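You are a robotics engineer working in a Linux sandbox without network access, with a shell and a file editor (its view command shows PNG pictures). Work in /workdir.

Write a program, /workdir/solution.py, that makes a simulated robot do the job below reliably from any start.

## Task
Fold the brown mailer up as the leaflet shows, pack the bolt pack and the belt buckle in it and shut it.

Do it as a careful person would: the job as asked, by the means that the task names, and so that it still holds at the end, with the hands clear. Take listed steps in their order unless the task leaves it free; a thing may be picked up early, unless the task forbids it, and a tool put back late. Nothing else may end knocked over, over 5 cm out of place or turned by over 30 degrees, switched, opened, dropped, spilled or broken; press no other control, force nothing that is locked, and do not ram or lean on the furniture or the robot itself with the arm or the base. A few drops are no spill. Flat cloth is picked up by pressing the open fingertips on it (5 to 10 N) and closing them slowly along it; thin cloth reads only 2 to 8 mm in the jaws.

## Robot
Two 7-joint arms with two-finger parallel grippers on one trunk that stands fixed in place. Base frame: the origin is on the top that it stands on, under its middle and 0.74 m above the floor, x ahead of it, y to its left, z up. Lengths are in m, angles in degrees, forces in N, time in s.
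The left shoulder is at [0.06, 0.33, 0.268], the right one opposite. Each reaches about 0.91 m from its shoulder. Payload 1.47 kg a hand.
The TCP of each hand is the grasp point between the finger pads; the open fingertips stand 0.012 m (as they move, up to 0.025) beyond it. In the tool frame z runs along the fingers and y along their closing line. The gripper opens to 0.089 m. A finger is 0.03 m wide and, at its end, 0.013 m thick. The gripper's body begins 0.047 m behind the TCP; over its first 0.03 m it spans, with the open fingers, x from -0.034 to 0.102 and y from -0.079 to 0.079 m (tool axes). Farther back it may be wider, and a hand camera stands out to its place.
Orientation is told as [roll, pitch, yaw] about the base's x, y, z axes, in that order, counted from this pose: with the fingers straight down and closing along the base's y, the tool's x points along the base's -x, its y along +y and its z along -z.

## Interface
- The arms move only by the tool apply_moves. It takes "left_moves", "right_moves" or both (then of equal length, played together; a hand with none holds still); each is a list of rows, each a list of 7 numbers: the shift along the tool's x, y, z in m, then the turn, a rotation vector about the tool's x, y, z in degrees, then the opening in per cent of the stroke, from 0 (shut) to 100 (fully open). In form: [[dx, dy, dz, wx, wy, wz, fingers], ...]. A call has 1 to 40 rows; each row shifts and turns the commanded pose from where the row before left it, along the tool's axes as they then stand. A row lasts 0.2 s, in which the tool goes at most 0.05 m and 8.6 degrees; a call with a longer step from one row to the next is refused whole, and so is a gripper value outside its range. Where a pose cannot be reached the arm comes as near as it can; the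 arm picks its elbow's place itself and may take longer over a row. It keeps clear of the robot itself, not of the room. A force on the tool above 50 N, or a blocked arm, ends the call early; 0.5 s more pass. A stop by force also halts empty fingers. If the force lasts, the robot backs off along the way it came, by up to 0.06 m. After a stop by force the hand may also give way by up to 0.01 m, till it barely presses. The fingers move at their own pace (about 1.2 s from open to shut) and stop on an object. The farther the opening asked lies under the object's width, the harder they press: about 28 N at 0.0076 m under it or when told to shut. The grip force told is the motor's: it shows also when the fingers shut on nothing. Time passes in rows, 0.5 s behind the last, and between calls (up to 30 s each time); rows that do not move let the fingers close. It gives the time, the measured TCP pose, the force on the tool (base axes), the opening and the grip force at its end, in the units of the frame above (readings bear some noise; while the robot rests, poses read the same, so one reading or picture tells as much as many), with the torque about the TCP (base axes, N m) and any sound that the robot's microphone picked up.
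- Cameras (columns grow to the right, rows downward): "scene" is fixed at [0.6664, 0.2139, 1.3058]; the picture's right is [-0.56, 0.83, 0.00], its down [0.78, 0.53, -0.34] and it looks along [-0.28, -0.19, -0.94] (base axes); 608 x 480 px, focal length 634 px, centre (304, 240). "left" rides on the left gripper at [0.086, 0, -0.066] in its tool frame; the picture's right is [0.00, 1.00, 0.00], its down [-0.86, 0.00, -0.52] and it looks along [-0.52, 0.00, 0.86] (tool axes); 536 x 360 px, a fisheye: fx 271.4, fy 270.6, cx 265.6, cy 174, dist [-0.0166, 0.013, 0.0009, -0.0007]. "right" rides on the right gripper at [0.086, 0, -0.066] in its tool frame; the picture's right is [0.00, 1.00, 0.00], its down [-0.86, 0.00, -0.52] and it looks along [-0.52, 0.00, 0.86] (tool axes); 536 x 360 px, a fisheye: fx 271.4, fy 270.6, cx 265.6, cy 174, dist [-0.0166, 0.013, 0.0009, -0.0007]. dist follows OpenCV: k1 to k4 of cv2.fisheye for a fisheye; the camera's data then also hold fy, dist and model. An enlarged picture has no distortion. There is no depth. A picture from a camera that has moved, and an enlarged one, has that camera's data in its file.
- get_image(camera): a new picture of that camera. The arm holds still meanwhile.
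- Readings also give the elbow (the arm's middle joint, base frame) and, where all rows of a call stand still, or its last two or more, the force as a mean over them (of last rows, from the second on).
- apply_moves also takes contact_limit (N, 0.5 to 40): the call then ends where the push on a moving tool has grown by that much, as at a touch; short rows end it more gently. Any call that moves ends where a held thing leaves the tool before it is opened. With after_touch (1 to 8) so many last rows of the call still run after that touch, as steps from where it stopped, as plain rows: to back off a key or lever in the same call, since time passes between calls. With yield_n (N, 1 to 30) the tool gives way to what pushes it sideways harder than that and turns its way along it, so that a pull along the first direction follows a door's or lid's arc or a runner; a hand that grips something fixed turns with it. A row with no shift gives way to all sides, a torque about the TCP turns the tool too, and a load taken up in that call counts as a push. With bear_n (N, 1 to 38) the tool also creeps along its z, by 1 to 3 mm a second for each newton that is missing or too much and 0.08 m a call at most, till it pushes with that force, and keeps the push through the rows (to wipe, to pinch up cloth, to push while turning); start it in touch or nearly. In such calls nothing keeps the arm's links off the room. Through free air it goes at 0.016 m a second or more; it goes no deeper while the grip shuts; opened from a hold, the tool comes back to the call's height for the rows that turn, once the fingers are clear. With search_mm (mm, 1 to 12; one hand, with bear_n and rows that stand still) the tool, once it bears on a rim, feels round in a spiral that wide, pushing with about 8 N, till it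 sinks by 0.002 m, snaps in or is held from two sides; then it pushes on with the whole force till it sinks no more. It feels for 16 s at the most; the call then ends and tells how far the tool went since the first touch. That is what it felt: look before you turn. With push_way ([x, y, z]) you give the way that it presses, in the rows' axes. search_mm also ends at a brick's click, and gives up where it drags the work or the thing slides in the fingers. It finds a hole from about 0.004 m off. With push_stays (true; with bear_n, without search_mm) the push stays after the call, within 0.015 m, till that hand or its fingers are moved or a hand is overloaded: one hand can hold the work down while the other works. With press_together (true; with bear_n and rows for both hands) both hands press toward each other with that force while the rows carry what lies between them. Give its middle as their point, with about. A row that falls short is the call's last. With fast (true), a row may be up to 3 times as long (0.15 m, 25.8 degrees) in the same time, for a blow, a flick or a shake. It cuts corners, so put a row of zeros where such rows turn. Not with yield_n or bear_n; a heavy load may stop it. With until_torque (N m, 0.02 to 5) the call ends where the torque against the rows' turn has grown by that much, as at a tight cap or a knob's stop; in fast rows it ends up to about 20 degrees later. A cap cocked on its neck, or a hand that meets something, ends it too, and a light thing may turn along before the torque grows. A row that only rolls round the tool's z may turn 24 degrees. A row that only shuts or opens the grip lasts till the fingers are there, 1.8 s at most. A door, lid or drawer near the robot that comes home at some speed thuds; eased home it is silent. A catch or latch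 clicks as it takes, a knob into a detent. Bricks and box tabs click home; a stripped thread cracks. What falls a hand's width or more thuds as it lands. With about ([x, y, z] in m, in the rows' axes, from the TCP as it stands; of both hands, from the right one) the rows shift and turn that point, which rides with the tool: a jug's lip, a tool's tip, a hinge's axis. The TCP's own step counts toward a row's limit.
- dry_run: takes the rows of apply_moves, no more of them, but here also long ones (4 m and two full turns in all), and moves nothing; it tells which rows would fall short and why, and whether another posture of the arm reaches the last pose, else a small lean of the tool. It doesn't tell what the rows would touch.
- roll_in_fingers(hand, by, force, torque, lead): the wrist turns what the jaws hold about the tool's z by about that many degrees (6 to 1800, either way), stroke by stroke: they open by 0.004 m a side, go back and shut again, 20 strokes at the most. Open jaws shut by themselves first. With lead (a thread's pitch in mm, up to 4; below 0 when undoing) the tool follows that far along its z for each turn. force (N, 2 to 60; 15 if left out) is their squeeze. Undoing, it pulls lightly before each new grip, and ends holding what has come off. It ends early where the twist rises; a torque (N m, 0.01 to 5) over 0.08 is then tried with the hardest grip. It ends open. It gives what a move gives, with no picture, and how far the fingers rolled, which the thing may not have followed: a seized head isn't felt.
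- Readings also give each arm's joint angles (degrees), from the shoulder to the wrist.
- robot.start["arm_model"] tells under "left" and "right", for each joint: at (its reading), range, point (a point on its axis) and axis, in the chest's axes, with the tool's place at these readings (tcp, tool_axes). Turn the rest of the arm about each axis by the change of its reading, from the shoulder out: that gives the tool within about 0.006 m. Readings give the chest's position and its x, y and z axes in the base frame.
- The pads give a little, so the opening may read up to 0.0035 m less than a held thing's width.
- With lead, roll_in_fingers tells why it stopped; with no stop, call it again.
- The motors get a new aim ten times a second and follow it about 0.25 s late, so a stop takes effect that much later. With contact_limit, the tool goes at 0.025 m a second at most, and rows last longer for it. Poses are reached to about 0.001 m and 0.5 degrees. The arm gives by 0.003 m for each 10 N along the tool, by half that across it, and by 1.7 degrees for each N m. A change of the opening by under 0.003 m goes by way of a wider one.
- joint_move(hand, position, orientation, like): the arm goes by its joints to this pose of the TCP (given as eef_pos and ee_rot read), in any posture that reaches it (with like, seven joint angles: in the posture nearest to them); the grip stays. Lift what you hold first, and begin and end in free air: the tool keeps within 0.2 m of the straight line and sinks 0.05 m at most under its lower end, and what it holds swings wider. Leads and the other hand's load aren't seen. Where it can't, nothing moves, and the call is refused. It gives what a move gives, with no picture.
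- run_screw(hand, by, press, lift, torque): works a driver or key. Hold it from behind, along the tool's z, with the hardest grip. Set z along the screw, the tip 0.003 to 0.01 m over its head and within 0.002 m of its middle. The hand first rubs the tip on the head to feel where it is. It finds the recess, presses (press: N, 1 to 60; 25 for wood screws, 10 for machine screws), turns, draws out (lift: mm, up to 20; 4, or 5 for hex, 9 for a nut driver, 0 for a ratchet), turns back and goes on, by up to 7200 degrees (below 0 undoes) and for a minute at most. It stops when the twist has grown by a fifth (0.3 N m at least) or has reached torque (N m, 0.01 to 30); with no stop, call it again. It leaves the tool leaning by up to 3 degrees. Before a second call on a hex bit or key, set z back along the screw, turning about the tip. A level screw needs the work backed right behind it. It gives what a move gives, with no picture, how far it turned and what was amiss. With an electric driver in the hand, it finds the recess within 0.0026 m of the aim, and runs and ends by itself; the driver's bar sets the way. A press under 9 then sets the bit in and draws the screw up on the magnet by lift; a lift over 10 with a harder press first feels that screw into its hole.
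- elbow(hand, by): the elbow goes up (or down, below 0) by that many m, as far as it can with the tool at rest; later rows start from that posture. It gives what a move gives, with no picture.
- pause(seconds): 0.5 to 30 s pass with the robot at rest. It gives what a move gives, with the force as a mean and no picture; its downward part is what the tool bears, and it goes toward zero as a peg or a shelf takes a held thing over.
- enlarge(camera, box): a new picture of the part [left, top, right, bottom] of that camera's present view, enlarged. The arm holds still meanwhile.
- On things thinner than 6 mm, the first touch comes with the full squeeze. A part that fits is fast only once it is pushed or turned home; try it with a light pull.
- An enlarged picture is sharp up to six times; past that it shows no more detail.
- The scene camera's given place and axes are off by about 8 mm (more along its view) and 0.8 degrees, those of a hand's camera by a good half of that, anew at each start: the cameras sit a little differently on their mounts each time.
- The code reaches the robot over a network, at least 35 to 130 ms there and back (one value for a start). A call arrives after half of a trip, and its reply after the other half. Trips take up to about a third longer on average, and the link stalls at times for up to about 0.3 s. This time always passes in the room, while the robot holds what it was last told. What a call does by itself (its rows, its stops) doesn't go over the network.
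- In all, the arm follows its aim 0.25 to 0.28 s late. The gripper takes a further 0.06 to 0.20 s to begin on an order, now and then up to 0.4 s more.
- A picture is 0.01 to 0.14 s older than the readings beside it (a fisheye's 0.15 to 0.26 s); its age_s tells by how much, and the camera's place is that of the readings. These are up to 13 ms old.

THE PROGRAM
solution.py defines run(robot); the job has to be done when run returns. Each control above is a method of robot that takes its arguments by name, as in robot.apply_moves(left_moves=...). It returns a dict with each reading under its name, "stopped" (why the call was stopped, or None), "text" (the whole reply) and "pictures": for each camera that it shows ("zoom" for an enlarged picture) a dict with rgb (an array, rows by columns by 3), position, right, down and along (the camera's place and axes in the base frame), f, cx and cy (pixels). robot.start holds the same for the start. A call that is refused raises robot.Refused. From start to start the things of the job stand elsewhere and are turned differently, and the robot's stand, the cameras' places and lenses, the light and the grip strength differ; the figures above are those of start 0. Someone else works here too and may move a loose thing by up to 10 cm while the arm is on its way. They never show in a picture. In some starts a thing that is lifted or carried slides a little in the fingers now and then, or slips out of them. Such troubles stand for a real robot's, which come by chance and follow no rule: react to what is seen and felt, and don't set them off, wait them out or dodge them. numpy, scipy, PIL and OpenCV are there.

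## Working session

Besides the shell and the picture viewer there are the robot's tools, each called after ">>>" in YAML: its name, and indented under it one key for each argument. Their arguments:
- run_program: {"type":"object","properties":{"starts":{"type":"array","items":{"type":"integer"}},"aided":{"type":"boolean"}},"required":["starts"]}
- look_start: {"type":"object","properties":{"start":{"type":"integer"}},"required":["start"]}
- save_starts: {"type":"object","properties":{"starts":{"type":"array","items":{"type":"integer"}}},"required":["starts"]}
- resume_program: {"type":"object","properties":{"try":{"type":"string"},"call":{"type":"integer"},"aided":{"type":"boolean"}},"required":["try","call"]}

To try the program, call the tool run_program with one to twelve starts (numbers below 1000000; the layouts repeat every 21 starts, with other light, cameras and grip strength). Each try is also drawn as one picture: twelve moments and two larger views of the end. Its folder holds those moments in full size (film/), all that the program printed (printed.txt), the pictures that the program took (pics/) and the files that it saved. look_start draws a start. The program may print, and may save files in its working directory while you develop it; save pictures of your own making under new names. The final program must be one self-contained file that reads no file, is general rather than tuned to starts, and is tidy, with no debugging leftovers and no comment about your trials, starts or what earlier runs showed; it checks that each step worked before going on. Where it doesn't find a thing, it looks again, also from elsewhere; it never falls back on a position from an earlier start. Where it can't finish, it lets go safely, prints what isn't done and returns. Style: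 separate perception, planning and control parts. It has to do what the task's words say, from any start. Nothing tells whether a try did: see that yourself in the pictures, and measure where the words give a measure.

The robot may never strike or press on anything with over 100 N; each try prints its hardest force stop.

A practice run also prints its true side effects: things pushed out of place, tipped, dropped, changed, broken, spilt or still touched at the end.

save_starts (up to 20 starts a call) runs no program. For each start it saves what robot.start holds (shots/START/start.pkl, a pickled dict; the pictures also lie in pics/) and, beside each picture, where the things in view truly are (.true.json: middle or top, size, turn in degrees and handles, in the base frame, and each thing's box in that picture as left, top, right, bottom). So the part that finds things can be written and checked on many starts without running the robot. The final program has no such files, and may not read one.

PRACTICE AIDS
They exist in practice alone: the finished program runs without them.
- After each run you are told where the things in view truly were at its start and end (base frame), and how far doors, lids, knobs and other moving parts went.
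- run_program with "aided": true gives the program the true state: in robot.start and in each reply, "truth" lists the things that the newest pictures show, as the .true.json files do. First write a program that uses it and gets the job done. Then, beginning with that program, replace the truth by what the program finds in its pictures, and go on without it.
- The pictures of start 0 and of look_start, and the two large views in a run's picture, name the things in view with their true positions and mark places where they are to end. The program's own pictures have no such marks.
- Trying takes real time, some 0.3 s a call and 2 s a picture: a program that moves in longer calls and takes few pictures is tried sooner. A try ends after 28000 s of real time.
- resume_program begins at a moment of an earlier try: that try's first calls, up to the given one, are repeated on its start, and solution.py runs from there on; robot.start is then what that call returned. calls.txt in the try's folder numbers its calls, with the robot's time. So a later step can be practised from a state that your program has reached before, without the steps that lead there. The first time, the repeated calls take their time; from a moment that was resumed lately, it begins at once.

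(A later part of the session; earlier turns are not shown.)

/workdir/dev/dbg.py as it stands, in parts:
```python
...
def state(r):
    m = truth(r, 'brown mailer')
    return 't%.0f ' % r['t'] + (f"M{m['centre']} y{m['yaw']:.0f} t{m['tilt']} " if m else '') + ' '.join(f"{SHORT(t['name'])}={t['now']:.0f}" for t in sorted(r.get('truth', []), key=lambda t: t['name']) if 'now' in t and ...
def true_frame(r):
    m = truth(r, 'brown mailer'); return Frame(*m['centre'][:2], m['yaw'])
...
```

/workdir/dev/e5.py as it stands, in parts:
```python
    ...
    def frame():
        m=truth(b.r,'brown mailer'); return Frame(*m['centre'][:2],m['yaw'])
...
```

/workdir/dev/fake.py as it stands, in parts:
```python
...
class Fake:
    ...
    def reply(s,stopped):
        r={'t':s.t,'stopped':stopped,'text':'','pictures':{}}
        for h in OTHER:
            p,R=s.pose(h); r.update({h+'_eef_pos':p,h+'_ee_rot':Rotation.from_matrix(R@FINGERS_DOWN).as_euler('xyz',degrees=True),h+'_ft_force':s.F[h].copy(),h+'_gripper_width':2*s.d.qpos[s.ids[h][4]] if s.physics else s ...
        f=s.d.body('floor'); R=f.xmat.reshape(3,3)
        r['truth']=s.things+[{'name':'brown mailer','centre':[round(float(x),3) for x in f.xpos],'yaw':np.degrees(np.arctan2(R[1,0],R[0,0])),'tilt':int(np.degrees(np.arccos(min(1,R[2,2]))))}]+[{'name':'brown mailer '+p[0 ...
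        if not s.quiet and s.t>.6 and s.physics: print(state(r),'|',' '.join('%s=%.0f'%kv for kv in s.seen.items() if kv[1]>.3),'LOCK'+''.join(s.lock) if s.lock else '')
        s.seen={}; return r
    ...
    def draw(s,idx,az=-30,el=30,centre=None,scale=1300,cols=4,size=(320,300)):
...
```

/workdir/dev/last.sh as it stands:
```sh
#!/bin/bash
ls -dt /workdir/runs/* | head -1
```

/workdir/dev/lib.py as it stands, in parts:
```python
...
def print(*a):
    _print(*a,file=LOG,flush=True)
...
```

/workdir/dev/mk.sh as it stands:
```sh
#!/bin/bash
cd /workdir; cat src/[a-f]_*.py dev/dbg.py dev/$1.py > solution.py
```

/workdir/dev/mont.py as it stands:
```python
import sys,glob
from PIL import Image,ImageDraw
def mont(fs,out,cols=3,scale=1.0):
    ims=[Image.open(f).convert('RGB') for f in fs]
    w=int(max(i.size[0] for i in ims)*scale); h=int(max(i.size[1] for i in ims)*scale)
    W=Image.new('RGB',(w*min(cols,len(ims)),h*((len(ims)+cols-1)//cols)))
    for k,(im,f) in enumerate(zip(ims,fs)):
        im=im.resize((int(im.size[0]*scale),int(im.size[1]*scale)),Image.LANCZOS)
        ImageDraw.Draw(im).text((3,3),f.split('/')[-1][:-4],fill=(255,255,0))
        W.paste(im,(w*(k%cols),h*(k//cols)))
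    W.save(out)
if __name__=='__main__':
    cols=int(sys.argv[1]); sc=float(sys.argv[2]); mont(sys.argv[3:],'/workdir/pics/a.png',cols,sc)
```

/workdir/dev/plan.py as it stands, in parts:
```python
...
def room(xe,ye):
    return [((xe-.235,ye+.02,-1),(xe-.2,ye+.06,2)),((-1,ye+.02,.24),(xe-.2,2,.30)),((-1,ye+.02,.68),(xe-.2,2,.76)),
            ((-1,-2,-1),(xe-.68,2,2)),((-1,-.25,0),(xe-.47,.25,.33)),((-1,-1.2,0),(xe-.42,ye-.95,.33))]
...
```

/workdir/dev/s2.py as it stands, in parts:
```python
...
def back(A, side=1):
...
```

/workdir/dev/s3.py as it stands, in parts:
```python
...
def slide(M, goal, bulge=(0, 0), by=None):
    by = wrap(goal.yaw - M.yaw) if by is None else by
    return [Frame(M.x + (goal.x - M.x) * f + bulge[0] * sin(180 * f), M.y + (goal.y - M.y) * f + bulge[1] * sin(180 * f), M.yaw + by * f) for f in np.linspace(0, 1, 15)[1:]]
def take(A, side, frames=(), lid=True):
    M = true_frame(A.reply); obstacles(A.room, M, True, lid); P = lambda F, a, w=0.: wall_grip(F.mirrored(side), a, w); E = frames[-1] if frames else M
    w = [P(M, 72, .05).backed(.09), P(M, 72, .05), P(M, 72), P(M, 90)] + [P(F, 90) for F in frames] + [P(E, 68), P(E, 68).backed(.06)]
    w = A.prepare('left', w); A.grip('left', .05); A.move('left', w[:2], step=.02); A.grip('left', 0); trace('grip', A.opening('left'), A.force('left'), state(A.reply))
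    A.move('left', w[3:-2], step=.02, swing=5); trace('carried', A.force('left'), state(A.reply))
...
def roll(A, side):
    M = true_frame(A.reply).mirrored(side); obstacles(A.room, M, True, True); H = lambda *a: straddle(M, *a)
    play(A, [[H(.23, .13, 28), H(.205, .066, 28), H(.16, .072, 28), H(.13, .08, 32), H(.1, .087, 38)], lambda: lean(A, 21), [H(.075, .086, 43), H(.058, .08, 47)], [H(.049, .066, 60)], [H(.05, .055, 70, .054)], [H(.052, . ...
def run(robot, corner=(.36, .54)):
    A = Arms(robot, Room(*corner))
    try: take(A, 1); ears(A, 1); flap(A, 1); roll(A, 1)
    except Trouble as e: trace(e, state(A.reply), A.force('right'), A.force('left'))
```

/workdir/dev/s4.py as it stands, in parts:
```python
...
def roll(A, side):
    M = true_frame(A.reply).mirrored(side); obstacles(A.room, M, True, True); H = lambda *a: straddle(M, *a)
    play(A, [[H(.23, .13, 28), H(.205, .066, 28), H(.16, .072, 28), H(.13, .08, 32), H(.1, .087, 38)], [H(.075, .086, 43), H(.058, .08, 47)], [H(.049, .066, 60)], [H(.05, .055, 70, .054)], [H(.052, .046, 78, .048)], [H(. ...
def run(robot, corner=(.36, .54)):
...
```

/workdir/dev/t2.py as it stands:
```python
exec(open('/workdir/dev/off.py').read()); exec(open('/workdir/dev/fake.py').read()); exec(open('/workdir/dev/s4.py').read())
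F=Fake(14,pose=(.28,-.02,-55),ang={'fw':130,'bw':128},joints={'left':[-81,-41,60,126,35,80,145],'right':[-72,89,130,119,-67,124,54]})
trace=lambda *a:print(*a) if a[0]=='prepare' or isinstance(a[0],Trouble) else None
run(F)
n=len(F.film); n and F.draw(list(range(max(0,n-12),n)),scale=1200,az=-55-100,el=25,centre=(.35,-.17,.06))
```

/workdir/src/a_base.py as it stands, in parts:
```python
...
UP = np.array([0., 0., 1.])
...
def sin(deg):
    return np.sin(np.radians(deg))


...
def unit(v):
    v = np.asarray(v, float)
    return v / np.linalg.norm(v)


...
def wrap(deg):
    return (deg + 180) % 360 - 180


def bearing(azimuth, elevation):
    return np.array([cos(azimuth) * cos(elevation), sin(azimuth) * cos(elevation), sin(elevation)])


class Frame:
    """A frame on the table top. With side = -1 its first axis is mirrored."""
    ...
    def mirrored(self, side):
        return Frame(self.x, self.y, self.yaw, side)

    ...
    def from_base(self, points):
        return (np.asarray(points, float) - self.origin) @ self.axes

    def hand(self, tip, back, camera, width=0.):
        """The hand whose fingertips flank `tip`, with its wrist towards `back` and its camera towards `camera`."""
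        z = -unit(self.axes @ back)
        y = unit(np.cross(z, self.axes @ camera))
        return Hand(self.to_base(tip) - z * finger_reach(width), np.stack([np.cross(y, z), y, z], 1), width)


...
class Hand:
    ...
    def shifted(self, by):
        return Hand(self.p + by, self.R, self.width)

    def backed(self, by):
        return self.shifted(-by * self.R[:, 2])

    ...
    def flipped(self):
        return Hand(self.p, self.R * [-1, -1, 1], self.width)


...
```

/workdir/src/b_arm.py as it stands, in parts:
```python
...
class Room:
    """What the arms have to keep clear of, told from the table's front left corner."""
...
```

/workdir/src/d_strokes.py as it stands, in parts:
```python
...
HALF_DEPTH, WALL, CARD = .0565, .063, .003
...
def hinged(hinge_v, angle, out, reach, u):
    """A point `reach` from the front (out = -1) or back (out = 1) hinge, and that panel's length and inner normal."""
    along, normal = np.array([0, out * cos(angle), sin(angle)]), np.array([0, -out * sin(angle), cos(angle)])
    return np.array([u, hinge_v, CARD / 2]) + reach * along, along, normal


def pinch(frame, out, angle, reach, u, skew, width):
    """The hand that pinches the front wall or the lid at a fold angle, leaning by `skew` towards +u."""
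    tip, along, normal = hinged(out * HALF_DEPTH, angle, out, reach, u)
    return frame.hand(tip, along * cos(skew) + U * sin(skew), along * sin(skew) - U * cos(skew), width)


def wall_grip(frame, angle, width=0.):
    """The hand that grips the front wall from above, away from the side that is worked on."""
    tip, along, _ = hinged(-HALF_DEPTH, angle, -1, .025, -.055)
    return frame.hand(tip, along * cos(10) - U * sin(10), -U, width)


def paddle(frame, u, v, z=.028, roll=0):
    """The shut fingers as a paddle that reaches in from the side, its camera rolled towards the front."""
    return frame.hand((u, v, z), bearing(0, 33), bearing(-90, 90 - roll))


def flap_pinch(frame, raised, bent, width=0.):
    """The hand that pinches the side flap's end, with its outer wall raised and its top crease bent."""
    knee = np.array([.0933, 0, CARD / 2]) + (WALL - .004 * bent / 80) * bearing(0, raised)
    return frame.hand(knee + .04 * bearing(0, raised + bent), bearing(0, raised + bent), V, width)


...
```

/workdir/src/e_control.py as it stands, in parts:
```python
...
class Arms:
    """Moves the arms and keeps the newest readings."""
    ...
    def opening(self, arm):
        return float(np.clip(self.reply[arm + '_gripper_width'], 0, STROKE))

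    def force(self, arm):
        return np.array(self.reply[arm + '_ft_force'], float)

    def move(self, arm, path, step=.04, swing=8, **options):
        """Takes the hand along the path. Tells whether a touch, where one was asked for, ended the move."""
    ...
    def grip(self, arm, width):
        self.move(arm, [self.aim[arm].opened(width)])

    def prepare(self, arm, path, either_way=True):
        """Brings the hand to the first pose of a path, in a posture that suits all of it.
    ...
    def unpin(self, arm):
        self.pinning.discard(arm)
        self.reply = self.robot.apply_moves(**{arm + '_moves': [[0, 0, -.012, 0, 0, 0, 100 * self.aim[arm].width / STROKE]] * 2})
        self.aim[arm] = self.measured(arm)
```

```bash
cd /workdir && python - <<'E'
s=open('dev/s3.py').read()
s=s.replace("def take(A","def wall_grip(frame, angle, width=0.):\n    tip, along, _ = hinged(-HALF_DEPTH, angle, -1, .025, -.072)\n    return frame.hand(tip, along, -U, width)\ndef take(A",1)
s=s.replace("[P(E, 68), P(E, 68).backed(.06)]","[P(E, 68), P(E, 68)]")
s=s.replace("[H(.062, .032, 90, .036)], [H(.072, .027, 90, .025)], [H(.09, .025, 90, 0)], [H(.075, .025, 90, .03)], [H(.075, .1, 90, .03)]]","[H(.062, .036, 85, .04)], [H(.068, .03, 85, .03)], [H(.075, .025, 85, .022)], [H(.08, .025, 85, .016)], [H(.088, .025, 85, 0)], [H(.075, .025, 85, .03)], [H(.075, .1, 85, .03)]]")
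s=s.replace("take(A, 1); ears","take(A, 1, slide(true_frame(A.reply), Frame(.3, -.04, -55))); ears")
s=s.replace("'roll', True)","'roll', True, True)")
open('dev/s3.py','w').write(s)
E
sed -i 's/s4.py/s3.py/' dev/t2.py; python dev/t2.py | cut -c1-220 | grep -v '^t[1-5]' ; dev/mk.sh s3
```

```text
prepare left [-31.  14. 116. 139. -32.  62.  51.] 0.022 2
t6 M[0.28, -0.02, 0.002] y-55 t0 bw=59 fw=64 |  
t8 M[0.28, -0.02, 0.002] y-55 t0 bw=58 fw=72 | l.pad+1:fw=12 l.pad-1:fw=13 
prepare right [ -93.   67.   82.  133.  -19.   78. -108.] 0.032 1
prepare right [-55.  69.  50.  94.  16. 100. -39.] 0.040 1
prepare right [-45.  36.  38. 111.  22.  85. -51.] 0.040 1
t60 M[0.299, -0.039, 0.002] y-55 t0 bw=56 fw=68 rbe=76 rfe=80 riw=7 row=68 rwt=52 | l.pad+1:fw=14 l.pad-1:fw=14 l.f-1:fw=22 r.f-1:riw=1 
t61 M[0.299, -0.039, 0.002] y-55 t0 bw=56 fw=89 rbe=75 rfe=88 riw=7 row=66 rwt=54 | l.pad+1:fw=8 l.pad-1:fw=14 r.f-1:riw=1 
t63 M[0.299, -0.039, 0.002] y-55 t0 bw=56 fw=89 rbe=98 rfe=90 riw=10 row=90 rwt=58 | l.pad+1:fw=9 l.pad-1:fw=15 r.f-1:riw=1 r.pad-1:riw=2 
t64 M[0.299, -0.038, 0.002] y-55 t0 bw=57 fw=89 rbe=98 rfe=90 riw=43 row=90 rwt=51 | l.pad+1:fw=8 l.pad-1:fw=8 r.pad-1:riw=6 
t65 M[0.299, -0.038, 0.002] y-55 t0 bw=59 fw=89 rbe=95 rfe=90 riw=68 row=90 rwt=43 | l.pad+1:fw=19 l.pad-1:fw=18 r.pad-1:riw=9 
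t66 M[0.299, -0.039, 0.002] y-55 t0 bw=60 fw=89 rbe=91 rfe=90 riw=75 row=88 rwt=49 | l.pad+1:fw=10 l.pad-1:fw=11 r.pad-1:riw=4 
t66 M[0.299, -0.039, 0.002] y-55 t0 bw=61 fw=89 rbe=90 rfe=90 riw=97 row=89 rwt=44 | l.pad+1:fw=7 l.pad-1:fw=7 r.pad-1:riw=3 r.pad+1:row=3 
t67 M[0.3, -0.04, 0.002] y-55 t0 bw=61 fw=89 rbe=90 rfe=90 riw=109 row=89 rwt=40 | l.pad+1:fw=17 l.pad-1:fw=23 r.pad-1:riw=9 r.pad+1:row=5 
t68 M[0.301, -0.041, 0.002] y-55 t0 bw=62 fw=89 rbe=89 rfe=90 riw=116 row=89 rwt=40 | l.pad+1:fw=18 l.pad-1:fw=10 r.pad+1:row=16 r.pad-1:riw=14 
t69 M[0.301, -0.041, 0.002] y-55 t0 bw=62 fw=89 rbe=89 rfe=90 riw=118 row=89 rwt=41 | l.pad+1:fw=13 l.pad-1:fw=25 r.pad+1:row=27 r.pad-1:riw=16 r.f-1:riw=3 
t69 M[0.301, -0.041, 0.002] y-55 t0 bw=62 fw=89 rbe=89 rfe=90 riw=117 row=89 rwt=43 | l.pad+1:fw=19 l.pad-1:fw=15 r.pad+1:row=24 r.f-1:riw=4 r.pad-1:riw=17 
t70 M[0.301, -0.041, 0.002] y-55 t0 bw=62 fw=89 rbe=89 rfe=90 riw=112 row=89 rwt=43 | l.pad+1:fw=23 l.pad-1:fw=27 r.pad+1:row=18 r.f-1:riw=5 r.pad-1:riw=18 l.f+1:fw=18 l.f-1:fw=1 
t72 M[0.3, -0.04, 0.003] y-55 t0 bw=59 fw=89 rbe=66 rfe=85 riw=59 row=42 rwt=35 | l.f+1:fw=25 l.pad+1:fw=25 l.pad-1:fw=20 r.pad-1:riw=15 r.f-1:riw=1 r.pad+1:row=2 r.pad+1:rwt=3 
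```

>>> resume_program:
  try: "019_start14"
  call: 66
  aided: true

```text
start 14: the program ran to its end; ended at 185 s after 36 calls; force stops 0; side effects: kit box front is still touched; kit box right side is still touched; kit box right inner is still touched; picture: runs/024_start14/film.png
truly, at the start (base frame, m): brown mailer middle [0.216, 0.062, 0.002], turned 71.0 degrees; bolt pack middle [0.129, -0.211, 0.009], turned -74.0 degrees; brown mailer inside top [0.213, 0.063, 0.003], turned 71.0 degrees; belt buckle middle [0.263, 0.376, 0.011], turned 87.0 degrees; brown mailer front wall middle [0.299, 0.033, 0.002], turned to 0.0 degrees (shut 90.0, open 0.0); brown mailer left front ear middle [0.261, -0.075, 0.002], turned to -0.0 degrees (shut 90.0, open 0.0); brown mailer right front ear middle [0.336, 0.142, 0.002], turned to -0.0 degrees (shut 90.0, open 0.0); brown mailer left outer wall middle [0.175, -0.056, 0.002], turned to -0.0 degrees (shut 90.0, open 0.0); brown mailer left wall top middle [0.164, -0.089, 0.002], turned to 0.0 degrees (shut 90.0, open 0.0); brown mailer left inner wall middle [0.153, -0.122, 0.002], turned to 0.0 degrees (shut 90.0, open 0.0); brown mailer right outer wall middle [0.257, 0.18, 0.002], turned to -0.0 degrees (shut 90.0, open 0.0); brown mailer right inner wall middle [0.28, 0.245, 0.002], turned to 0.0 degrees (shut 90.0, open 0.0); brown mailer right wall top middle [0.269, 0.213, 0.002], turned to 0.0 degrees (shut 90.0, open 0.0); brown mailer back wall middle [0.133, 0.091, 0.002], turned to -0.0 degrees (shut 90.0, open 0.0); brown mailer left back ear middle [0.097, -0.018, 0.002], turned to 0.0 degrees (shut 90.0, open 0.0); brown mailer right back ear middle [0.172, 0.199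, 0.002], turned to 0.0 degrees (shut 90.0, open 0.0)
truly, at the end (base frame, m): brown mailer middle [0.303, -0.041, 0.003], turned -55.0 degrees; bolt pack middle [0.129, -0.211, 0.009], turned -74.0 degrees; brown mailer inside top [0.306, -0.039, 0.005], turned -55.0 degrees; belt buckle middle [0.263, 0.376, 0.011], turned 87.0 degrees; brown mailer right inner wall middle [0.341, -0.095, 0.061], turned to 94.4 degrees (shut 90.0, open 0.0); brown mailer right wall top middle [0.359, -0.119, 0.068], turned to 17.3 degrees (shut 90.0, open 0.0); brown mailer right outer wall middle [0.358, -0.119, 0.033], turned to 87.9 degrees (shut 90.0, open 0.0); brown mailer right front ear middle [0.329, -0.134, 0.033], turned to 89.3 degrees (shut 90.0, open 0.0); brown mailer left front ear middle [0.19, 0.019, 0.036], turned to 0.0 degrees (shut 90.0, open 0.0); brown mailer right back ear middle [0.399, -0.085, 0.04], turned to 88.1 degrees (shut 90.0, open 0.0); brown mailer front wall middle [0.257, -0.075, 0.035], turned to 88.3 degrees (shut 90.0, open 0.0); brown mailer left outer wall middle [0.231, 0.06, 0.005], turned to 0.2 degrees (shut 90.0, open 0.0); brown mailer left wall top middle [0.21, 0.089, 0.006], turned to -0.0 degrees (shut 90.0, open 0.0); brown mailer back wall middle [0.364, 0.001, 0.029], turned to 55.2 degrees (shut 90.0, open 0.0); brown mailer right lid wing middle [0.466, -0.057, 0.098], turned to 0.2 degrees (shut 90.0, open 0.0); brown mailer left back ear middle [0.297, 0.095, 0.03], turned to 0.1 degrees (shut 90.0, open 0.0)
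truly, parts that move: brown mailer front wall turns from 90 (shut) to 0 (open) degrees: 0 at the start, 0 to 88.4 on the way, 88.3 at the end; brown mailer left front ear turns from 90 (shut) to 0 (open) degrees: -0 at the start, -0 to -0 on the way, 0 at the end; brown mailer right front ear turns from 90 (shut) to 0 (open) degrees: -0 at the start, -0 to 140.6 on the way, 89.3 at the end; brown mailer left outer wall turns from 90 (shut) to 0 (open) degrees: -0 at the start, -0 to 0.2 on the way, 0.2 at the end; brown mailer left wall top turns from 90 (shut) to 0 (open) degrees: 0 at the start, 0 to 0 on the way, -0 at the end; brown mailer left inner wall turns from 90 (shut) to 0 (open) degrees: 0 at the start, 0 to 0 on the way, -0 at the end; brown mailer right outer wall turns from 90 (shut) to 0 (open) degrees: -0 at the start, -1.6 to 90.4 on the way, 87.9 at the end; brown mailer right inner wall turns from 90 (shut) to 0 (open) degrees: 0 at the start, -1 to 95 on the way, 94.4 at the end
```

```bash
cd /workdir && cat $(dev/last.sh)/log.txt | cut -c1-200; ls $(dev/last.sh)/pics
```

```text
prepare left [ 59.  -8.  25. 142. -15.  55.  37.] 0.013 2
grip 0.003 [ 1.3 -0.8  0. ] t119 M[0.274, -0.016, 0.002] y-56 t1 bw=60 fw=71
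carried [ 0.7 -1.2 -0.3] t124 M[0.3, -0.041, 0.003] y-55 t2 bw=57 fw=88
prepare right [ -87.   42.   74.  134.    3.   74. -128.] 0.032 1
ear [ 1.3 -0.8  0.6] 0.0000 t134 M[0.3, -0.041, 0.003] y-55 t2 bw=57 fw=88 rfe=141 
ear [ 0.5 -0.3 -0.3] 0.0000 t143 M[0.301, -0.041, 0.003] y-55 t2 bw=60 fw=88 rbe=132 rfe=71 
ear [ 0.3  0.  -0.1] 0.0000 t147 M[0.301, -0.041, 0.003] y-55 t2 fw=88 rbe=66 rfe=71 
lean t148 M[0.3, -0.041, 0.003] y-55 t1 fw=66 rbe=66 rfe=71
prepare right [-49.  64.  42.  93.  22. 102. -45.] 0.040 1
bend [ 0.1 -0.2  0.2] 0.0299 t156 M[0.3, -0.041, 0.003] y-55 t1 bw=57 fw=67 rbe=66 rfe=71 
bend [0.7 0.1 0.8] 0.0032 t157 M[0.3, -0.041, 0.004] y-55 t0 bw=56 fw=68 rbe=66 rfe=71 row=-2 
bend [ 3.6 -2.8  1.5] 0.0032 t163 M[0.298, -0.04, 0.003] y-55 t1 fw=68 rbe=66 rfe=71 riw=17 row=11 rwt=63 
bend [ 1.7 -1.1  1.6] 0.0026 t165 M[0.298, -0.041, 0.003] y-55 t0 fw=68 rbe=83 rfe=85 riw=-1 row=79 rwt=13 
bend [ 1.5 -2.   2.9] 0.0026 t166 M[0.299, -0.04, 0.002] y-55 t1 fw=68 rbe=66 rfe=71 riw=6 row=42 rwt=34 
bend [-0.5 -0.7  0. ] 0.0400 t167 M[0.3, -0.042, 0.003] y-55 t1 fw=66 rbe=66 rfe=71 riw=7 row=36 rwt=30 
bend [ 1.   0.5 -0.2] 0.0400 t169 M[0.3, -0.041, 0.003] y-55 t1 fw=67 rbe=66 rfe=71 riw=7 row=36 rwt=30 
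prepare right [-39.  34.  30. 110.  26.  87. -54.] 0.040 1
roll [ 0.3 -0.7  0.2] 0.0599 t176 M[0.3, -0.041, 0.003] y-55 t1 fw=67 rbe=79 rfe=82 riw=9 row=74 rwt=40 
lean t178 M[0.299, -0.041, 0.003] y-55 t1 fw=88 rbe=77 rfe=87 riw=11 row=70 rwt=44
roll [ 2.  -2.1  3.5] 0.0610 t180 M[0.3, -0.039, 0.002] y-55 t1 bw=54 fw=88 rbe=95 rfe=90 riw=23 row=90 rwt=44 
roll [-0.5 -0.5  8.5] 0.0622 t181 M[0.3, -0.039, 0.002] y-55 t1 bw=54 fw=88 rbe=93 rfe=90 riw=61 row=90 rwt=33 
roll [-2.5  2.3  9.4] 0.0575 t183 M[0.301, -0.04, 0.003] y-55 t1 bw=54 fw=88 rbe=87 rfe=89 riw=82 row=87 rwt=24 
roll [-5.3  4.2 13.2] 0.0560 t184 M[0.301, -0.04, 0.003] y-55 t1 bw=55 fw=88 rbe=88 rfe=89 riw=92 row=88 rwt=18 
the right arm did not get through: it fell short t185 M[0.303, -0.042, 0.003] y-55 t1 bw=55 fw=88 rbe=88 rfe=89 riw=95 row=88 rwt=17 [-8.4  6.1 17. ] [ 6.5 -4.7 -2.1]
118_right.json
118_right.png
121_right.json
121_right.png
123_right.json
123_right.png
126_right.json
126_right.png
128_right.json
128_right.png
```

```bash
cd /workdir && python dev/mont.py 3 1 $(dev/last.sh)/pics/*.png
```

```text
(no output)
```

View /workdir/pics/a.png

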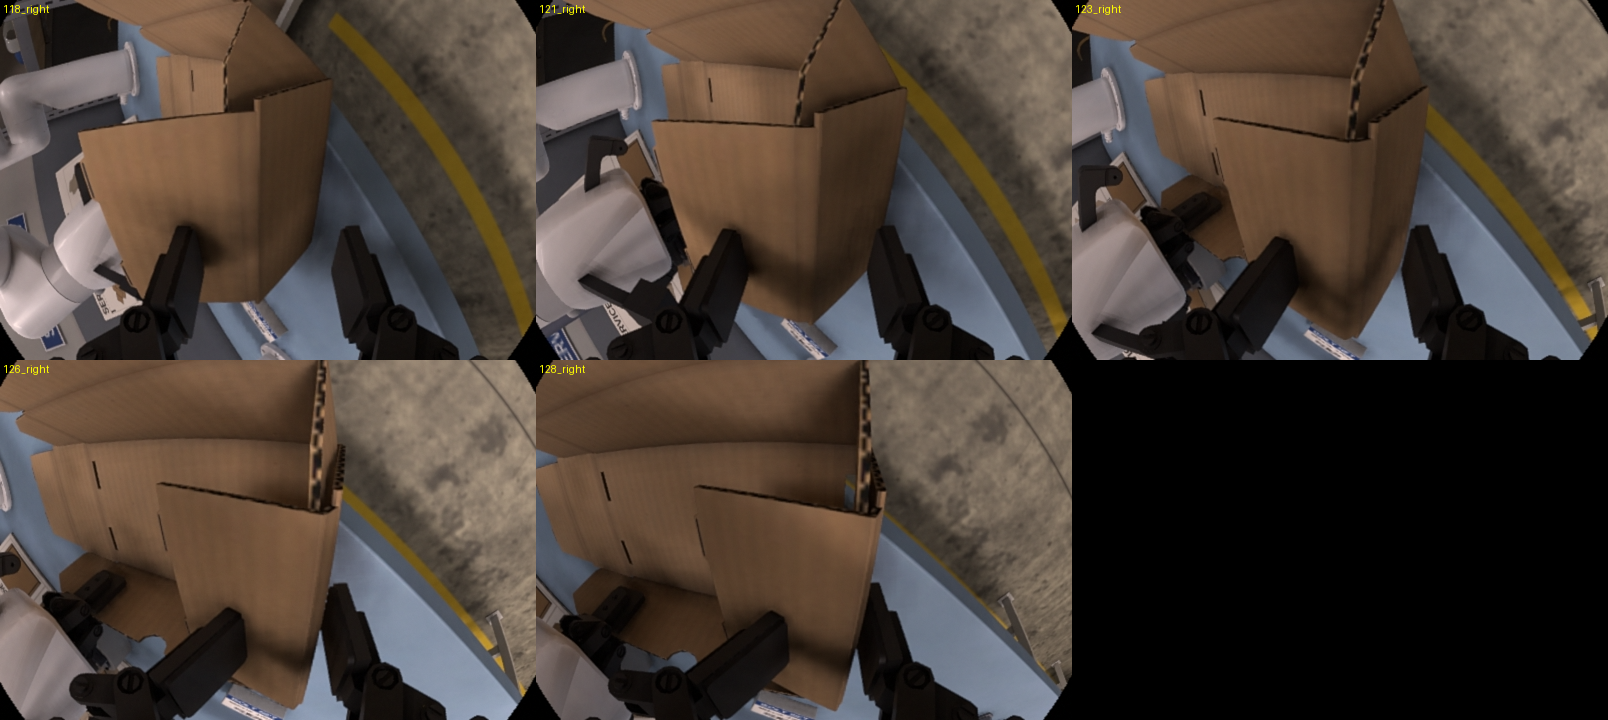

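```bash
cd /workdir
cat > dev/t5.py <<'E'
exec(open('/workdir/dev/off.py').read()); exec(open('/workdir/dev/fake.py').read()); exec(open('/workdir/dev/s3.py').read())
F=Fake(14,pose=(.28,-.02,-55),ang={'fw':130,'bw':124},mu=float(sys.argv[1]),joints={'left':[-81,-41,60,126,35,80,145],'right':[-72,89,130,119,-67,124,54]})
trace=lambda *a:print(*a) if isinstance(a[0],Trouble) else None
run(F)
E
(python dev/t5.py 0.8 | tail -9 | cut -c1-200) & (python dev/t5.py 1.0 | tail -9| cut -c1-200 > /tmp/o2; ) ; wait; echo; cat /tmp/o2
```

```text
t65 M[0.298, -0.038, 0.002] y-55 t0 bw=56 fw=89 rbe=97 rfe=90 riw=77 row=91 rwt=29 | l.pad+1:fw=9 l.pad-1:fw=10 r.pad-1:riw=11 r.f-1:riw=3 
t66 M[0.299, -0.038, 0.002] y-55 t0 bw=58 fw=89 rbe=90 rfe=90 riw=89 row=89 rwt=36 | l.pad+1:fw=14 l.pad-1:fw=14 r.f-1:riw=4 r.pad-1:riw=12 
t66 M[0.299, -0.039, 0.002] y-55 t0 bw=59 fw=89 rbe=88 rfe=89 riw=104 row=88 rwt=36 | l.pad+1:fw=10 l.pad-1:fw=16 r.pad-1:riw=7 r.pad+1:row=3 
t67 M[0.3, -0.04, 0.002] y-55 t0 bw=60 fw=89 rbe=90 rfe=90 riw=113 row=89 rwt=35 | l.pad+1:fw=10 l.pad-1:fw=11 r.pad-1:riw=11 r.pad+1:row=8 
t68 M[0.3, -0.04, 0.002] y-55 t0 bw=61 fw=89 rbe=90 rfe=90 riw=120 row=90 rwt=35 | l.pad+1:fw=13 l.pad-1:fw=20 r.pad+1:row=16 r.pad-1:riw=17 r.f-1:riw=1 
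t69 M[0.301, -0.041, 0.002] y-55 t0 bw=62 fw=89 rbe=89 rfe=90 riw=120 row=89 rwt=38 | l.pad+1:fw=9 l.pad-1:fw=16 r.pad+1:row=34 r.f-1:riw=8 r.pad-1:riw=22 
t69 M[0.301, -0.041, 0.002] y-55 t0 bw=62 fw=89 rbe=89 rfe=90 riw=118 row=89 rwt=41 | l.pad+1:fw=8 l.pad-1:fw=9 r.pad+1:row=23 r.f-1:riw=3 r.pad-1:riw=17 
t70 M[0.301, -0.041, 0.002] y-55 t0 bw=62 fw=89 rbe=89 rfe=90 riw=113 row=89 rwt=43 | l.pad+1:fw=16 l.pad-1:fw=10 r.pad+1:row=22 r.f-1:riw=3 r.pad-1:riw=16 
t72 M[0.3, -0.04, 0.003] y-55 t0 bw=58 fw=89 rbe=65 rfe=85 riw=62 row=41 rwt=35 | l.pad+1:fw=32 l.pad-1:fw=41 r.f-1:riw=3 r.pad-1:riw=15 l.f-1:fw=3 l.f+1:fw=2 r.pad+1:row=2 r.pad+1:rwt=3 

t65 M[0.298, -0.038, 0.002] y-55 t0 bw=56 fw=89 rbe=96 rfe=90 riw=78 row=91 rwt=29 | l.pad+1:fw=17 l.pad-1:fw=15 r.pad-1:riw=10 r.f-1:riw=3 
t66 M[0.299, -0.038, 0.002] y-55 t0 bw=58 fw=89 rbe=91 rfe=90 riw=88 row=89 rwt=36 | l.pad+1:fw=15 l.pad-1:fw=15 r.f-1:riw=2 r.pad-1:riw=10 
t66 M[0.299, -0.039, 0.002] y-55 t0 bw=59 fw=89 rbe=88 rfe=89 riw=103 row=88 rwt=36 | l.pad+1:fw=11 l.pad-1:fw=17 r.pad-1:riw=7 r.pad+1:row=5 
t67 M[0.3, -0.04, 0.002] y-55 t0 bw=60 fw=89 rbe=90 rfe=90 riw=113 row=89 rwt=34 | l.pad+1:fw=10 l.pad-1:fw=9 r.pad-1:riw=11 r.pad+1:row=8 
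t68 M[0.3, -0.04, 0.002] y-55 t0 bw=61 fw=89 rbe=90 rfe=90 riw=121 row=90 rwt=33 | l.pad+1:fw=8 l.pad-1:fw=8 r.pad+1:row=20 r.pad-1:riw=15 
t69 M[0.301, -0.04, 0.002] y-55 t0 bw=62 fw=89 rbe=89 rfe=90 riw=121 row=89 rwt=37 | l.pad+1:fw=10 l.pad-1:fw=11 r.pad+1:row=18 r.f-1:riw=3 r.pad-1:riw=16 
t69 M[0.301, -0.041, 0.002] y-55 t0 bw=62 fw=89 rbe=89 rfe=90 riw=118 row=89 rwt=41 | l.pad+1:fw=18 l.pad-1:fw=21 r.pad+1:row=19 r.f-1:riw=9 r.pad-1:riw=23 
t70 M[0.301, -0.041, 0.002] y-55 t0 bw=62 fw=89 rbe=89 rfe=90 riw=113 row=89 rwt=43 | l.pad+1:fw=9 l.pad-1:fw=9 r.pad+1:row=12 r.f-1:riw=2 r.pad-1:riw=16 
t72 M[0.3, -0.04, 0.002] y-55 t0 bw=57 fw=89 rbe=66 rfe=85 riw=62 row=41 rwt=35 | l.pad+1:fw=29 l.pad-1:fw=23 r.pad-1:riw=16 r.f-1:riw=2 l.f+1:fw=1 r.pad+1:row=3 r.pad+1:rwt=2 
```

```bash
cd /workdir
cat > dev/s5.py <<'E'
def obstacles(room, M, walls=False, lid=None):
    room.work = [(M, ((-.145, -.11, -1), (.145, .11, .07)))] * walls + [(M, ((-.14, .09, -1), (.14, .2, .2)))] * (lid == 'back') + [(M, ((-.14, .05, -1), (.14, .065, .23)))] * (lid == 'up')
def play(A, parts, width, name, look=False, either=False, arm='right', step=.012):
    flat = sum([w for w in parts if not callable(w)], []); flip = A.prepare(arm, flat, either)[0] is not flat[0]; A.grip(arm, width)
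    for w in parts:
        if callable(w): w(); continue
        A.move(arm, [h.flipped() for h in w] if flip else w, step=step, swing=5); trace(name, np.round(A.force(arm), 1), '%.4f' % A.opening(arm), state(A.reply), 'CLICK' if 'click' in A.reply['text'] else '')
        if look and hasattr(A.robot, 'enlarge'): A.robot.get_image(camera=arm)
def frame(A, side): return true_frame(A.reply).mirrored(side)
def slide(M, goal, bulge=(0, 0), by=None):
    by = wrap(goal.yaw - M.yaw) if by is None else by
    return [Frame(M.x + (goal.x - M.x) * f + bulge[0] * sin(180 * f), M.y + (goal.y - M.y) * f + bulge[1] * sin(180 * f), M.yaw + by * f) for f in np.linspace(0, 1, 15)[1:]]
def carry(A, goal, by, arm='left'):
    M = true_frame(A.reply); obstacles(A.room, M, True, 'back'); frames = slide(M, goal, by=by)
    def P(F, a, w=0.):
        tip, along, _ = hinged(-HALF_DEPTH, a, -1, .028, 0); return F.hand(tip, along, U, w)
    play(A, [[P(M, 75, .05).backed(.09), P(M, 75, .05)], [P(M, 75)], [P(M, 85)] + [P(F, 85) for F in frames] + [P(goal, 72)], [P(goal, 72, .04)], [P(goal, 72, .04).backed(.08)]], .05, 'carry', either=True, arm=arm, step=.02)
def hold(A, side, arm='left', lid='back'):
    M = frame(A, side); obstacles(A.room, M, True, lid)
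    pin = A.prepare(arm, [M.hand((-.05, -.015, .003 + z), bearing(-140, 70), -V, 0) for z in (.13, .005)], False); A.grip(arm, 0); A.move(arm, pin); A.pin(arm, 15); trace('pin', A.force(arm))
def release(A, arm='left'):
    A.unpin(arm); A.move(arm, [A.aim[arm].shifted((0, 0, .11))])
def away(A, arm):
    s = 1 if arm == 'left' else -1
    A.prepare(arm, [Frame(0, 0, 0).hand((.45, s * .36, .25), UP, U, A.aim[arm].width)])
def ears(A, side):
    M = frame(A, side); obstacles(A.room, M, True, 'back'); H = lambda *p: paddle(M, *p)
    S = [(.19, .115, .028, 28), (.125, .115, .028, 28), (.125, .063, .028, 28), (.122, .046, .028, 28), (.11, .035, .028, 20), (.092, .03, .028, 8), (.071, .038, .028, 0), (.1, .03, .028, 0), (.18, .03, .028, 0)]
    Fr = [H(u, -v + .002, z) for u, v, z, r in S]; B = [H(*s) for s in S]
    play(A, [[H(.2, -.115, .1)] + Fr[:7], Fr[7:] + B[:7], B[7:] + [H(.2, .03, .08)]], 0, 'ear')
def flap(A, side):
    M = frame(A, side); obstacles(A.room, M, True, 'back'); P = lambda *a: flap_pinch(M, *a)
    play(A, [[P(0, 0, .03).backed(.05).shifted((0, 0, .1)), P(0, 0, .03).backed(.05), P(0, 0, .03)], [P(0, 0)], [P(a / 8, a) for a in range(10, 81, 10)], [P(a, 90 - a) for a in range(20, 91, 10)],
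             [P(65, 22), P(48, 35)], [P(48, 35, .04)], [P(48, 35, .04).backed(.06)]], .03, 'bend', either=True)
def clamp(A, side):
    M = frame(A, side); obstacles(A.room, M, True, 'back'); P = lambda a, w=0.: pinch(M, 1, a, .13, .108, 75, w)
    def press():
        release(A); obstacles(A.room, M, True, 'up')
        back = unit([-.25, -.3, 1]); C = lambda v, z: M.hand((-.09, v, z), back, bearing(195, 0), .087)
        w = A.prepare('left', [C(-.06, .16), C(-.06, .062), C(-.0165, .058), C(-.0165, .048)], False); A.grip('left', .087)
        A.move('left', w[:2]); A.move('left', w[2:3], step=.01); trace('front', A.force('left'), A.force('right'), state(A.reply)); A.move('left', w[3:], step=.01); A.pin('left', 12); trace('clamp', M.from_base(A.aim['left'].p), A.force('left'), A.force('right'), state(A.reply))
    play(A, [[P(60, .05).backed(.06), P(60, .05)], [P(60)], [P(a) for a in (70, 80, 91)], press, [P(91, .04)], [P(91, .04).backed(.07)]], .05, 'erect')
def roll(A, side, arm='right'):
    M = frame(A, side); obstacles(A.room, M, True, 'up')
    def H(u, z, pitch=90, w=.05): return M.hand(np.array([u, -.012, z]) - w / 2 * bearing(0, pitch + 90), bearing(0, pitch) - .22 * V, -V, w)
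    play(A, [[H(.2, .15, 70), H(.19, .075, 70), H(.15, .075, 70), H(.12, .083, 75), H(.095, .086, 80)], [H(.075, .082, 85), H(.066, .072)], [H(.064, .06)], [H(.065, .045)], [H(.065, .03)], [H(.072, .026, 90, .036)], [H(.078, .022, 90, .024)], [H(.083, .02, 90, .014)], [H(.09, .02, 90, 0)], [H(.09, .016, 90, 0)], [H(.075, .02, 90, .03)], [H(.075, .11, 90, .03)]], .05, 'roll', arm=arm)
def run(robot, corner=(.36, .54)):
    A = Arms(robot, Room(*corner))
    try:
        hold(A, 1); ears(A, 1); flap(A, 1); release(A); away(A, 'right'); carry(A, Frame(.29, -.08, 125), -180)
        hold(A, -1); ears(A, -1); flap(A, -1); clamp(A, -1); roll(A, -1); release(A); away(A, 'left'); hold(A, 1, 'right', 'up'); roll(A, 1, 'left')
    except Trouble as e: trace(e, state(A.reply), A.force('right'), A.force('left'))
E
cat > dev/t5.py <<'E'
exec(open('/workdir/dev/off.py').read()); exec(open('/workdir/dev/fake.py').read()); exec(open('/workdir/dev/s5.py').read())
ang={'fw':130,'bw':124,**{s+k:v for s in 'lr' for k,v in(('fe',135),('be',132),('ow',85),('wt',65),('iw',15))}}
F=Fake(14,pose=(.29,-.08,125),ang=ang,mu=.8)
trace=lambda *a:print(*a) if a[0] in('prepare','clamp') or isinstance(a[0],Trouble) else None
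A=Arms(F,Room(.36,.54))
try: hold(A,-1); clamp(A,-1); roll(A,-1); release(A); away(A, 'left'); hold(A, 1, 'right', 'up'); roll(A, 1, 'left')
except Trouble as e: print(e)
n=len(F.film); F.draw(list(range(max(0,n-24),n,2)),scale=1100,az=35,el=25,centre=(.29,-.08,.08))
E
python dev/t5.py | cut -c1-230
```

```text
prepare left [-51.  50. 105. 146. -53.  45. 125.] 0.034 5
t6 M[0.29, -0.08, 0.002] y125 t0 bw=57 fw=64 lbe=66 lfe=67 liw=4 low=40 lwt=30 rbe=66 rfe=67 riw=4 row=40 rwt=30 |  
t8 M[0.29, -0.08, 0.002] y125 t0 bw=56 fw=65 lbe=66 lfe=67 liw=4 low=40 lwt=30 rbe=66 rfe=67 riw=4 row=40 rwt=30 | l.palm:rfe=19 
t9 M[0.29, -0.08, 0.002] y125 t0 bw=56 fw=66 lbe=66 lfe=67 liw=4 low=40 lwt=30 rbe=66 rfe=65 riw=4 row=40 rwt=30 | l.palm:rfe=18 
prepare right [ -63.   59.   42.  115. -168.  -79.    7.] 0.011 2
t14 M[0.29, -0.08, 0.002] y125 t0 bw=56 fw=66 lbe=66 lfe=67 liw=4 low=40 lwt=30 rbe=66 rfe=64 riw=4 row=40 rwt=30 | l.palm:rfe=14 
t16 M[0.29, -0.081, 0.002] y125 t0 bw=56 fw=67 lbe=66 lfe=67 liw=4 low=40 lwt=30 rbe=66 rfe=63 riw=4 row=40 rwt=30 | l.palm:rfe=13 
t16 M[0.29, -0.081, 0.002] y125 t0 bw=60 fw=68 lbe=66 lfe=67 liw=4 low=40 lwt=30 rbe=66 rfe=62 riw=4 row=39 rwt=30 | l.palm:rfe=13 r.pad+1:llw=16 r.pad-1:llw=16 
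t18 M[0.292, -0.08, 0.002] y126 t0 bw=87 fw=68 lbe=61 lfe=67 liw=4 low=9 lwt=30 l=4 rbe=61 rfe=63 riw=4 row=9 rwt=30 | l.palm:rfe=13 r.pad+1:llw=22 r.pad-1:llw=28 r.f+1:llw=1 r.f-1:llw=1 
t19 M[0.295, -0.074, 0.002] y127 t0 bw=81 fw=65 lbe=63 lfe=67 liw=4 llw=-2 low=22 lwt=30 l=9 rbe=63 rfe=66 riw=4 row=21 rwt=30 | l.palm:rfe=11 r.pad+1:llw=22 r.pad-1:llw=24 
t20 M[0.295, -0.074, 0.002] y127 t0 bw=81 fw=65 lbe=63 lfe=67 liw=4 llw=-2 low=22 lwt=30 l=9 rbe=63 rfe=67 riw=4 row=22 rwt=30 | r.f+1:llw=0 r.pad+1:llw=27 r.f-1:llw=3 r.pad-1:llw=26 
prepare left [ -0. -27.  42. 149.  49.  54. 121.] 0.036 3
t25 M[0.295, -0.074, 0.003] y126 t1 bw=81 fw=65 lbe=64 lfe=67 liw=4 llw=-1 low=23 lwt=30 l=9 rbe=63 rfe=67 riw=4 row=22 rwt=30 | r.pad+1:llw=18 r.pad-1:llw=21 r.f-1:llw=2 
t27 M[0.295, -0.073, 0.003] y126 t1 bw=81 fw=65 lbe=65 lfe=67 liw=4 llw=-1 low=24 lwt=30 l=9 rbe=63 rfe=67 riw=4 row=22 rwt=30 | r.pad+1:llw=21 r.pad-1:llw=22 r.f+1:llw=4 r.f-1:llw=2 
t28 M[0.288, -0.078, 0.002] y128 t0 bw=87 fw=88 lbe=65 lfe=66 liw=4 llw=-3 low=9 lwt=30 l=4 rbe=61 rfe=67 riw=4 row=10 rwt=30 | r.pad+1:llw=22 r.pad-1:llw=23 l.pad+1:fw=6 
t29 M[0.287, -0.078, 0.002] y129 t0 bw=86 fw=86 lbe=65 lfe=65 liw=4 llw=-3 low=13 lwt=30 l=5 rbe=61 rfe=67 riw=4 row=11 rwt=30 | l.pad+1:fw=7 r.pad+1:llw=21 r.pad-1:llw=23 
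t30 M[0.287, -0.079, 0.002] y129 t0 bw=87 fw=87 lbe=64 lfe=64 liw=4 llw=-4 low=11 lwt=30 l=4 rbe=61 rfe=67 riw=4 row=10 rwt=30 | l.pad+1:fw=5 r.pad+1:llw=21 r.pad-1:llw=23 r.f+1:llw=15 l.f-1:rbe=7 
clamp [-0.0919 -0.0193  0.056 ] [2.8051 3.9409 9.0829] [ 1.7086 -3.1016  2.8338] t30 M[0.287, -0.079, 0.002] y129 t0 bw=87 fw=87 lbe=64 lfe=64 liw=4 llw=-4 low=11 lwt=30 l=4 rbe=61 rfe=67 riw=4 row=10 rwt=30
t31 M[0.287, -0.079, 0.003] y129 t0 bw=86 fw=86 lbe=65 lfe=65 liw=4 low=13 lwt=30 rbe=61 rfe=67 riw=4 row=11 rwt=30 | l.pad+1:fw=4 r.pad+1:llw=15 r.pad-1:llw=17 l.f-1:rbe=8 
t33 M[0.286, -0.08, 0.004] y128 t1 bw=85 fw=85 lbe=65 lfe=65 liw=4 low=15 lwt=30 rbe=62 rfe=67 riw=4 row=13 rwt=30 | l.pad+1:fw=4 l.f-1:rbe=7 
prepare right [-69.  56.  93. 117. -37.  89.   3.] 0.038 2
t37 M[0.286, -0.081, 0.005] y128 t2 bw=85 fw=85 lbe=65 lfe=65 liw=4 low=16 lwt=30 rbe=63 rfe=67 riw=4 row=15 rwt=30 | l.pad+1:fw=4 l.f-1:rbe=7 
t41 M[0.284, -0.082, 0.008] y127 t3 bw=83 fw=83 lbe=67 lfe=67 liw=13 low=23 lwt=66 rbe=65 rfe=67 riw=4 row=21 rwt=30 | l.pad+1:fw=6 l.f-1:rbe=8 r.pad-1:liw=0 r.pad+1:liw=3 
t43 M[0.284, -0.082, 0.009] y127 t4 bw=81 fw=81 lbe=70 lfe=70 liw=11 low=30 lwt=106 rbe=67 rfe=67 riw=4 row=25 rwt=30 | l.pad+1:fw=8 l.f-1:rbe=8 r.pad+1:liw=6 
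t43 M[0.282, -0.081, 0.003] y128 t0 bw=82 fw=82 lbe=72 lfe=72 liw=11 low=31 lwt=106 rbe=66 rfe=67 riw=4 row=23 rwt=30 | l.pad+1:fw=8 l.f-1:rbe=10 r.pad+1:liw=8 r.f+1:liw=2 l.pad-1:rbe=4 
t44 M[0.281, -0.081, 0.001] y128 t0 bw=84 fw=84 lbe=72 lfe=71 liw=3 low=25 lwt=117 rbe=66 rfe=67 riw=4 row=19 rwt=30 | l.pad+1:fw=7 l.f-1:rbe=13 l.pad-1:rbe=5 l.cam:riw=1 r.f+1:liw=12 r.pad+1:liw=23 
t45 M[0.28, -0.082, 0.002] y129 t0 bw=85 fw=85 lbe=73 lfe=73 liw=8 low=20 lwt=115 rbe=66 rfe=67 riw=4 row=16 rwt=30 | l.f-1:rbe=10 r.f+1:liw=18 r.pad+1:liw=33 
the right arm did not get through: force
```

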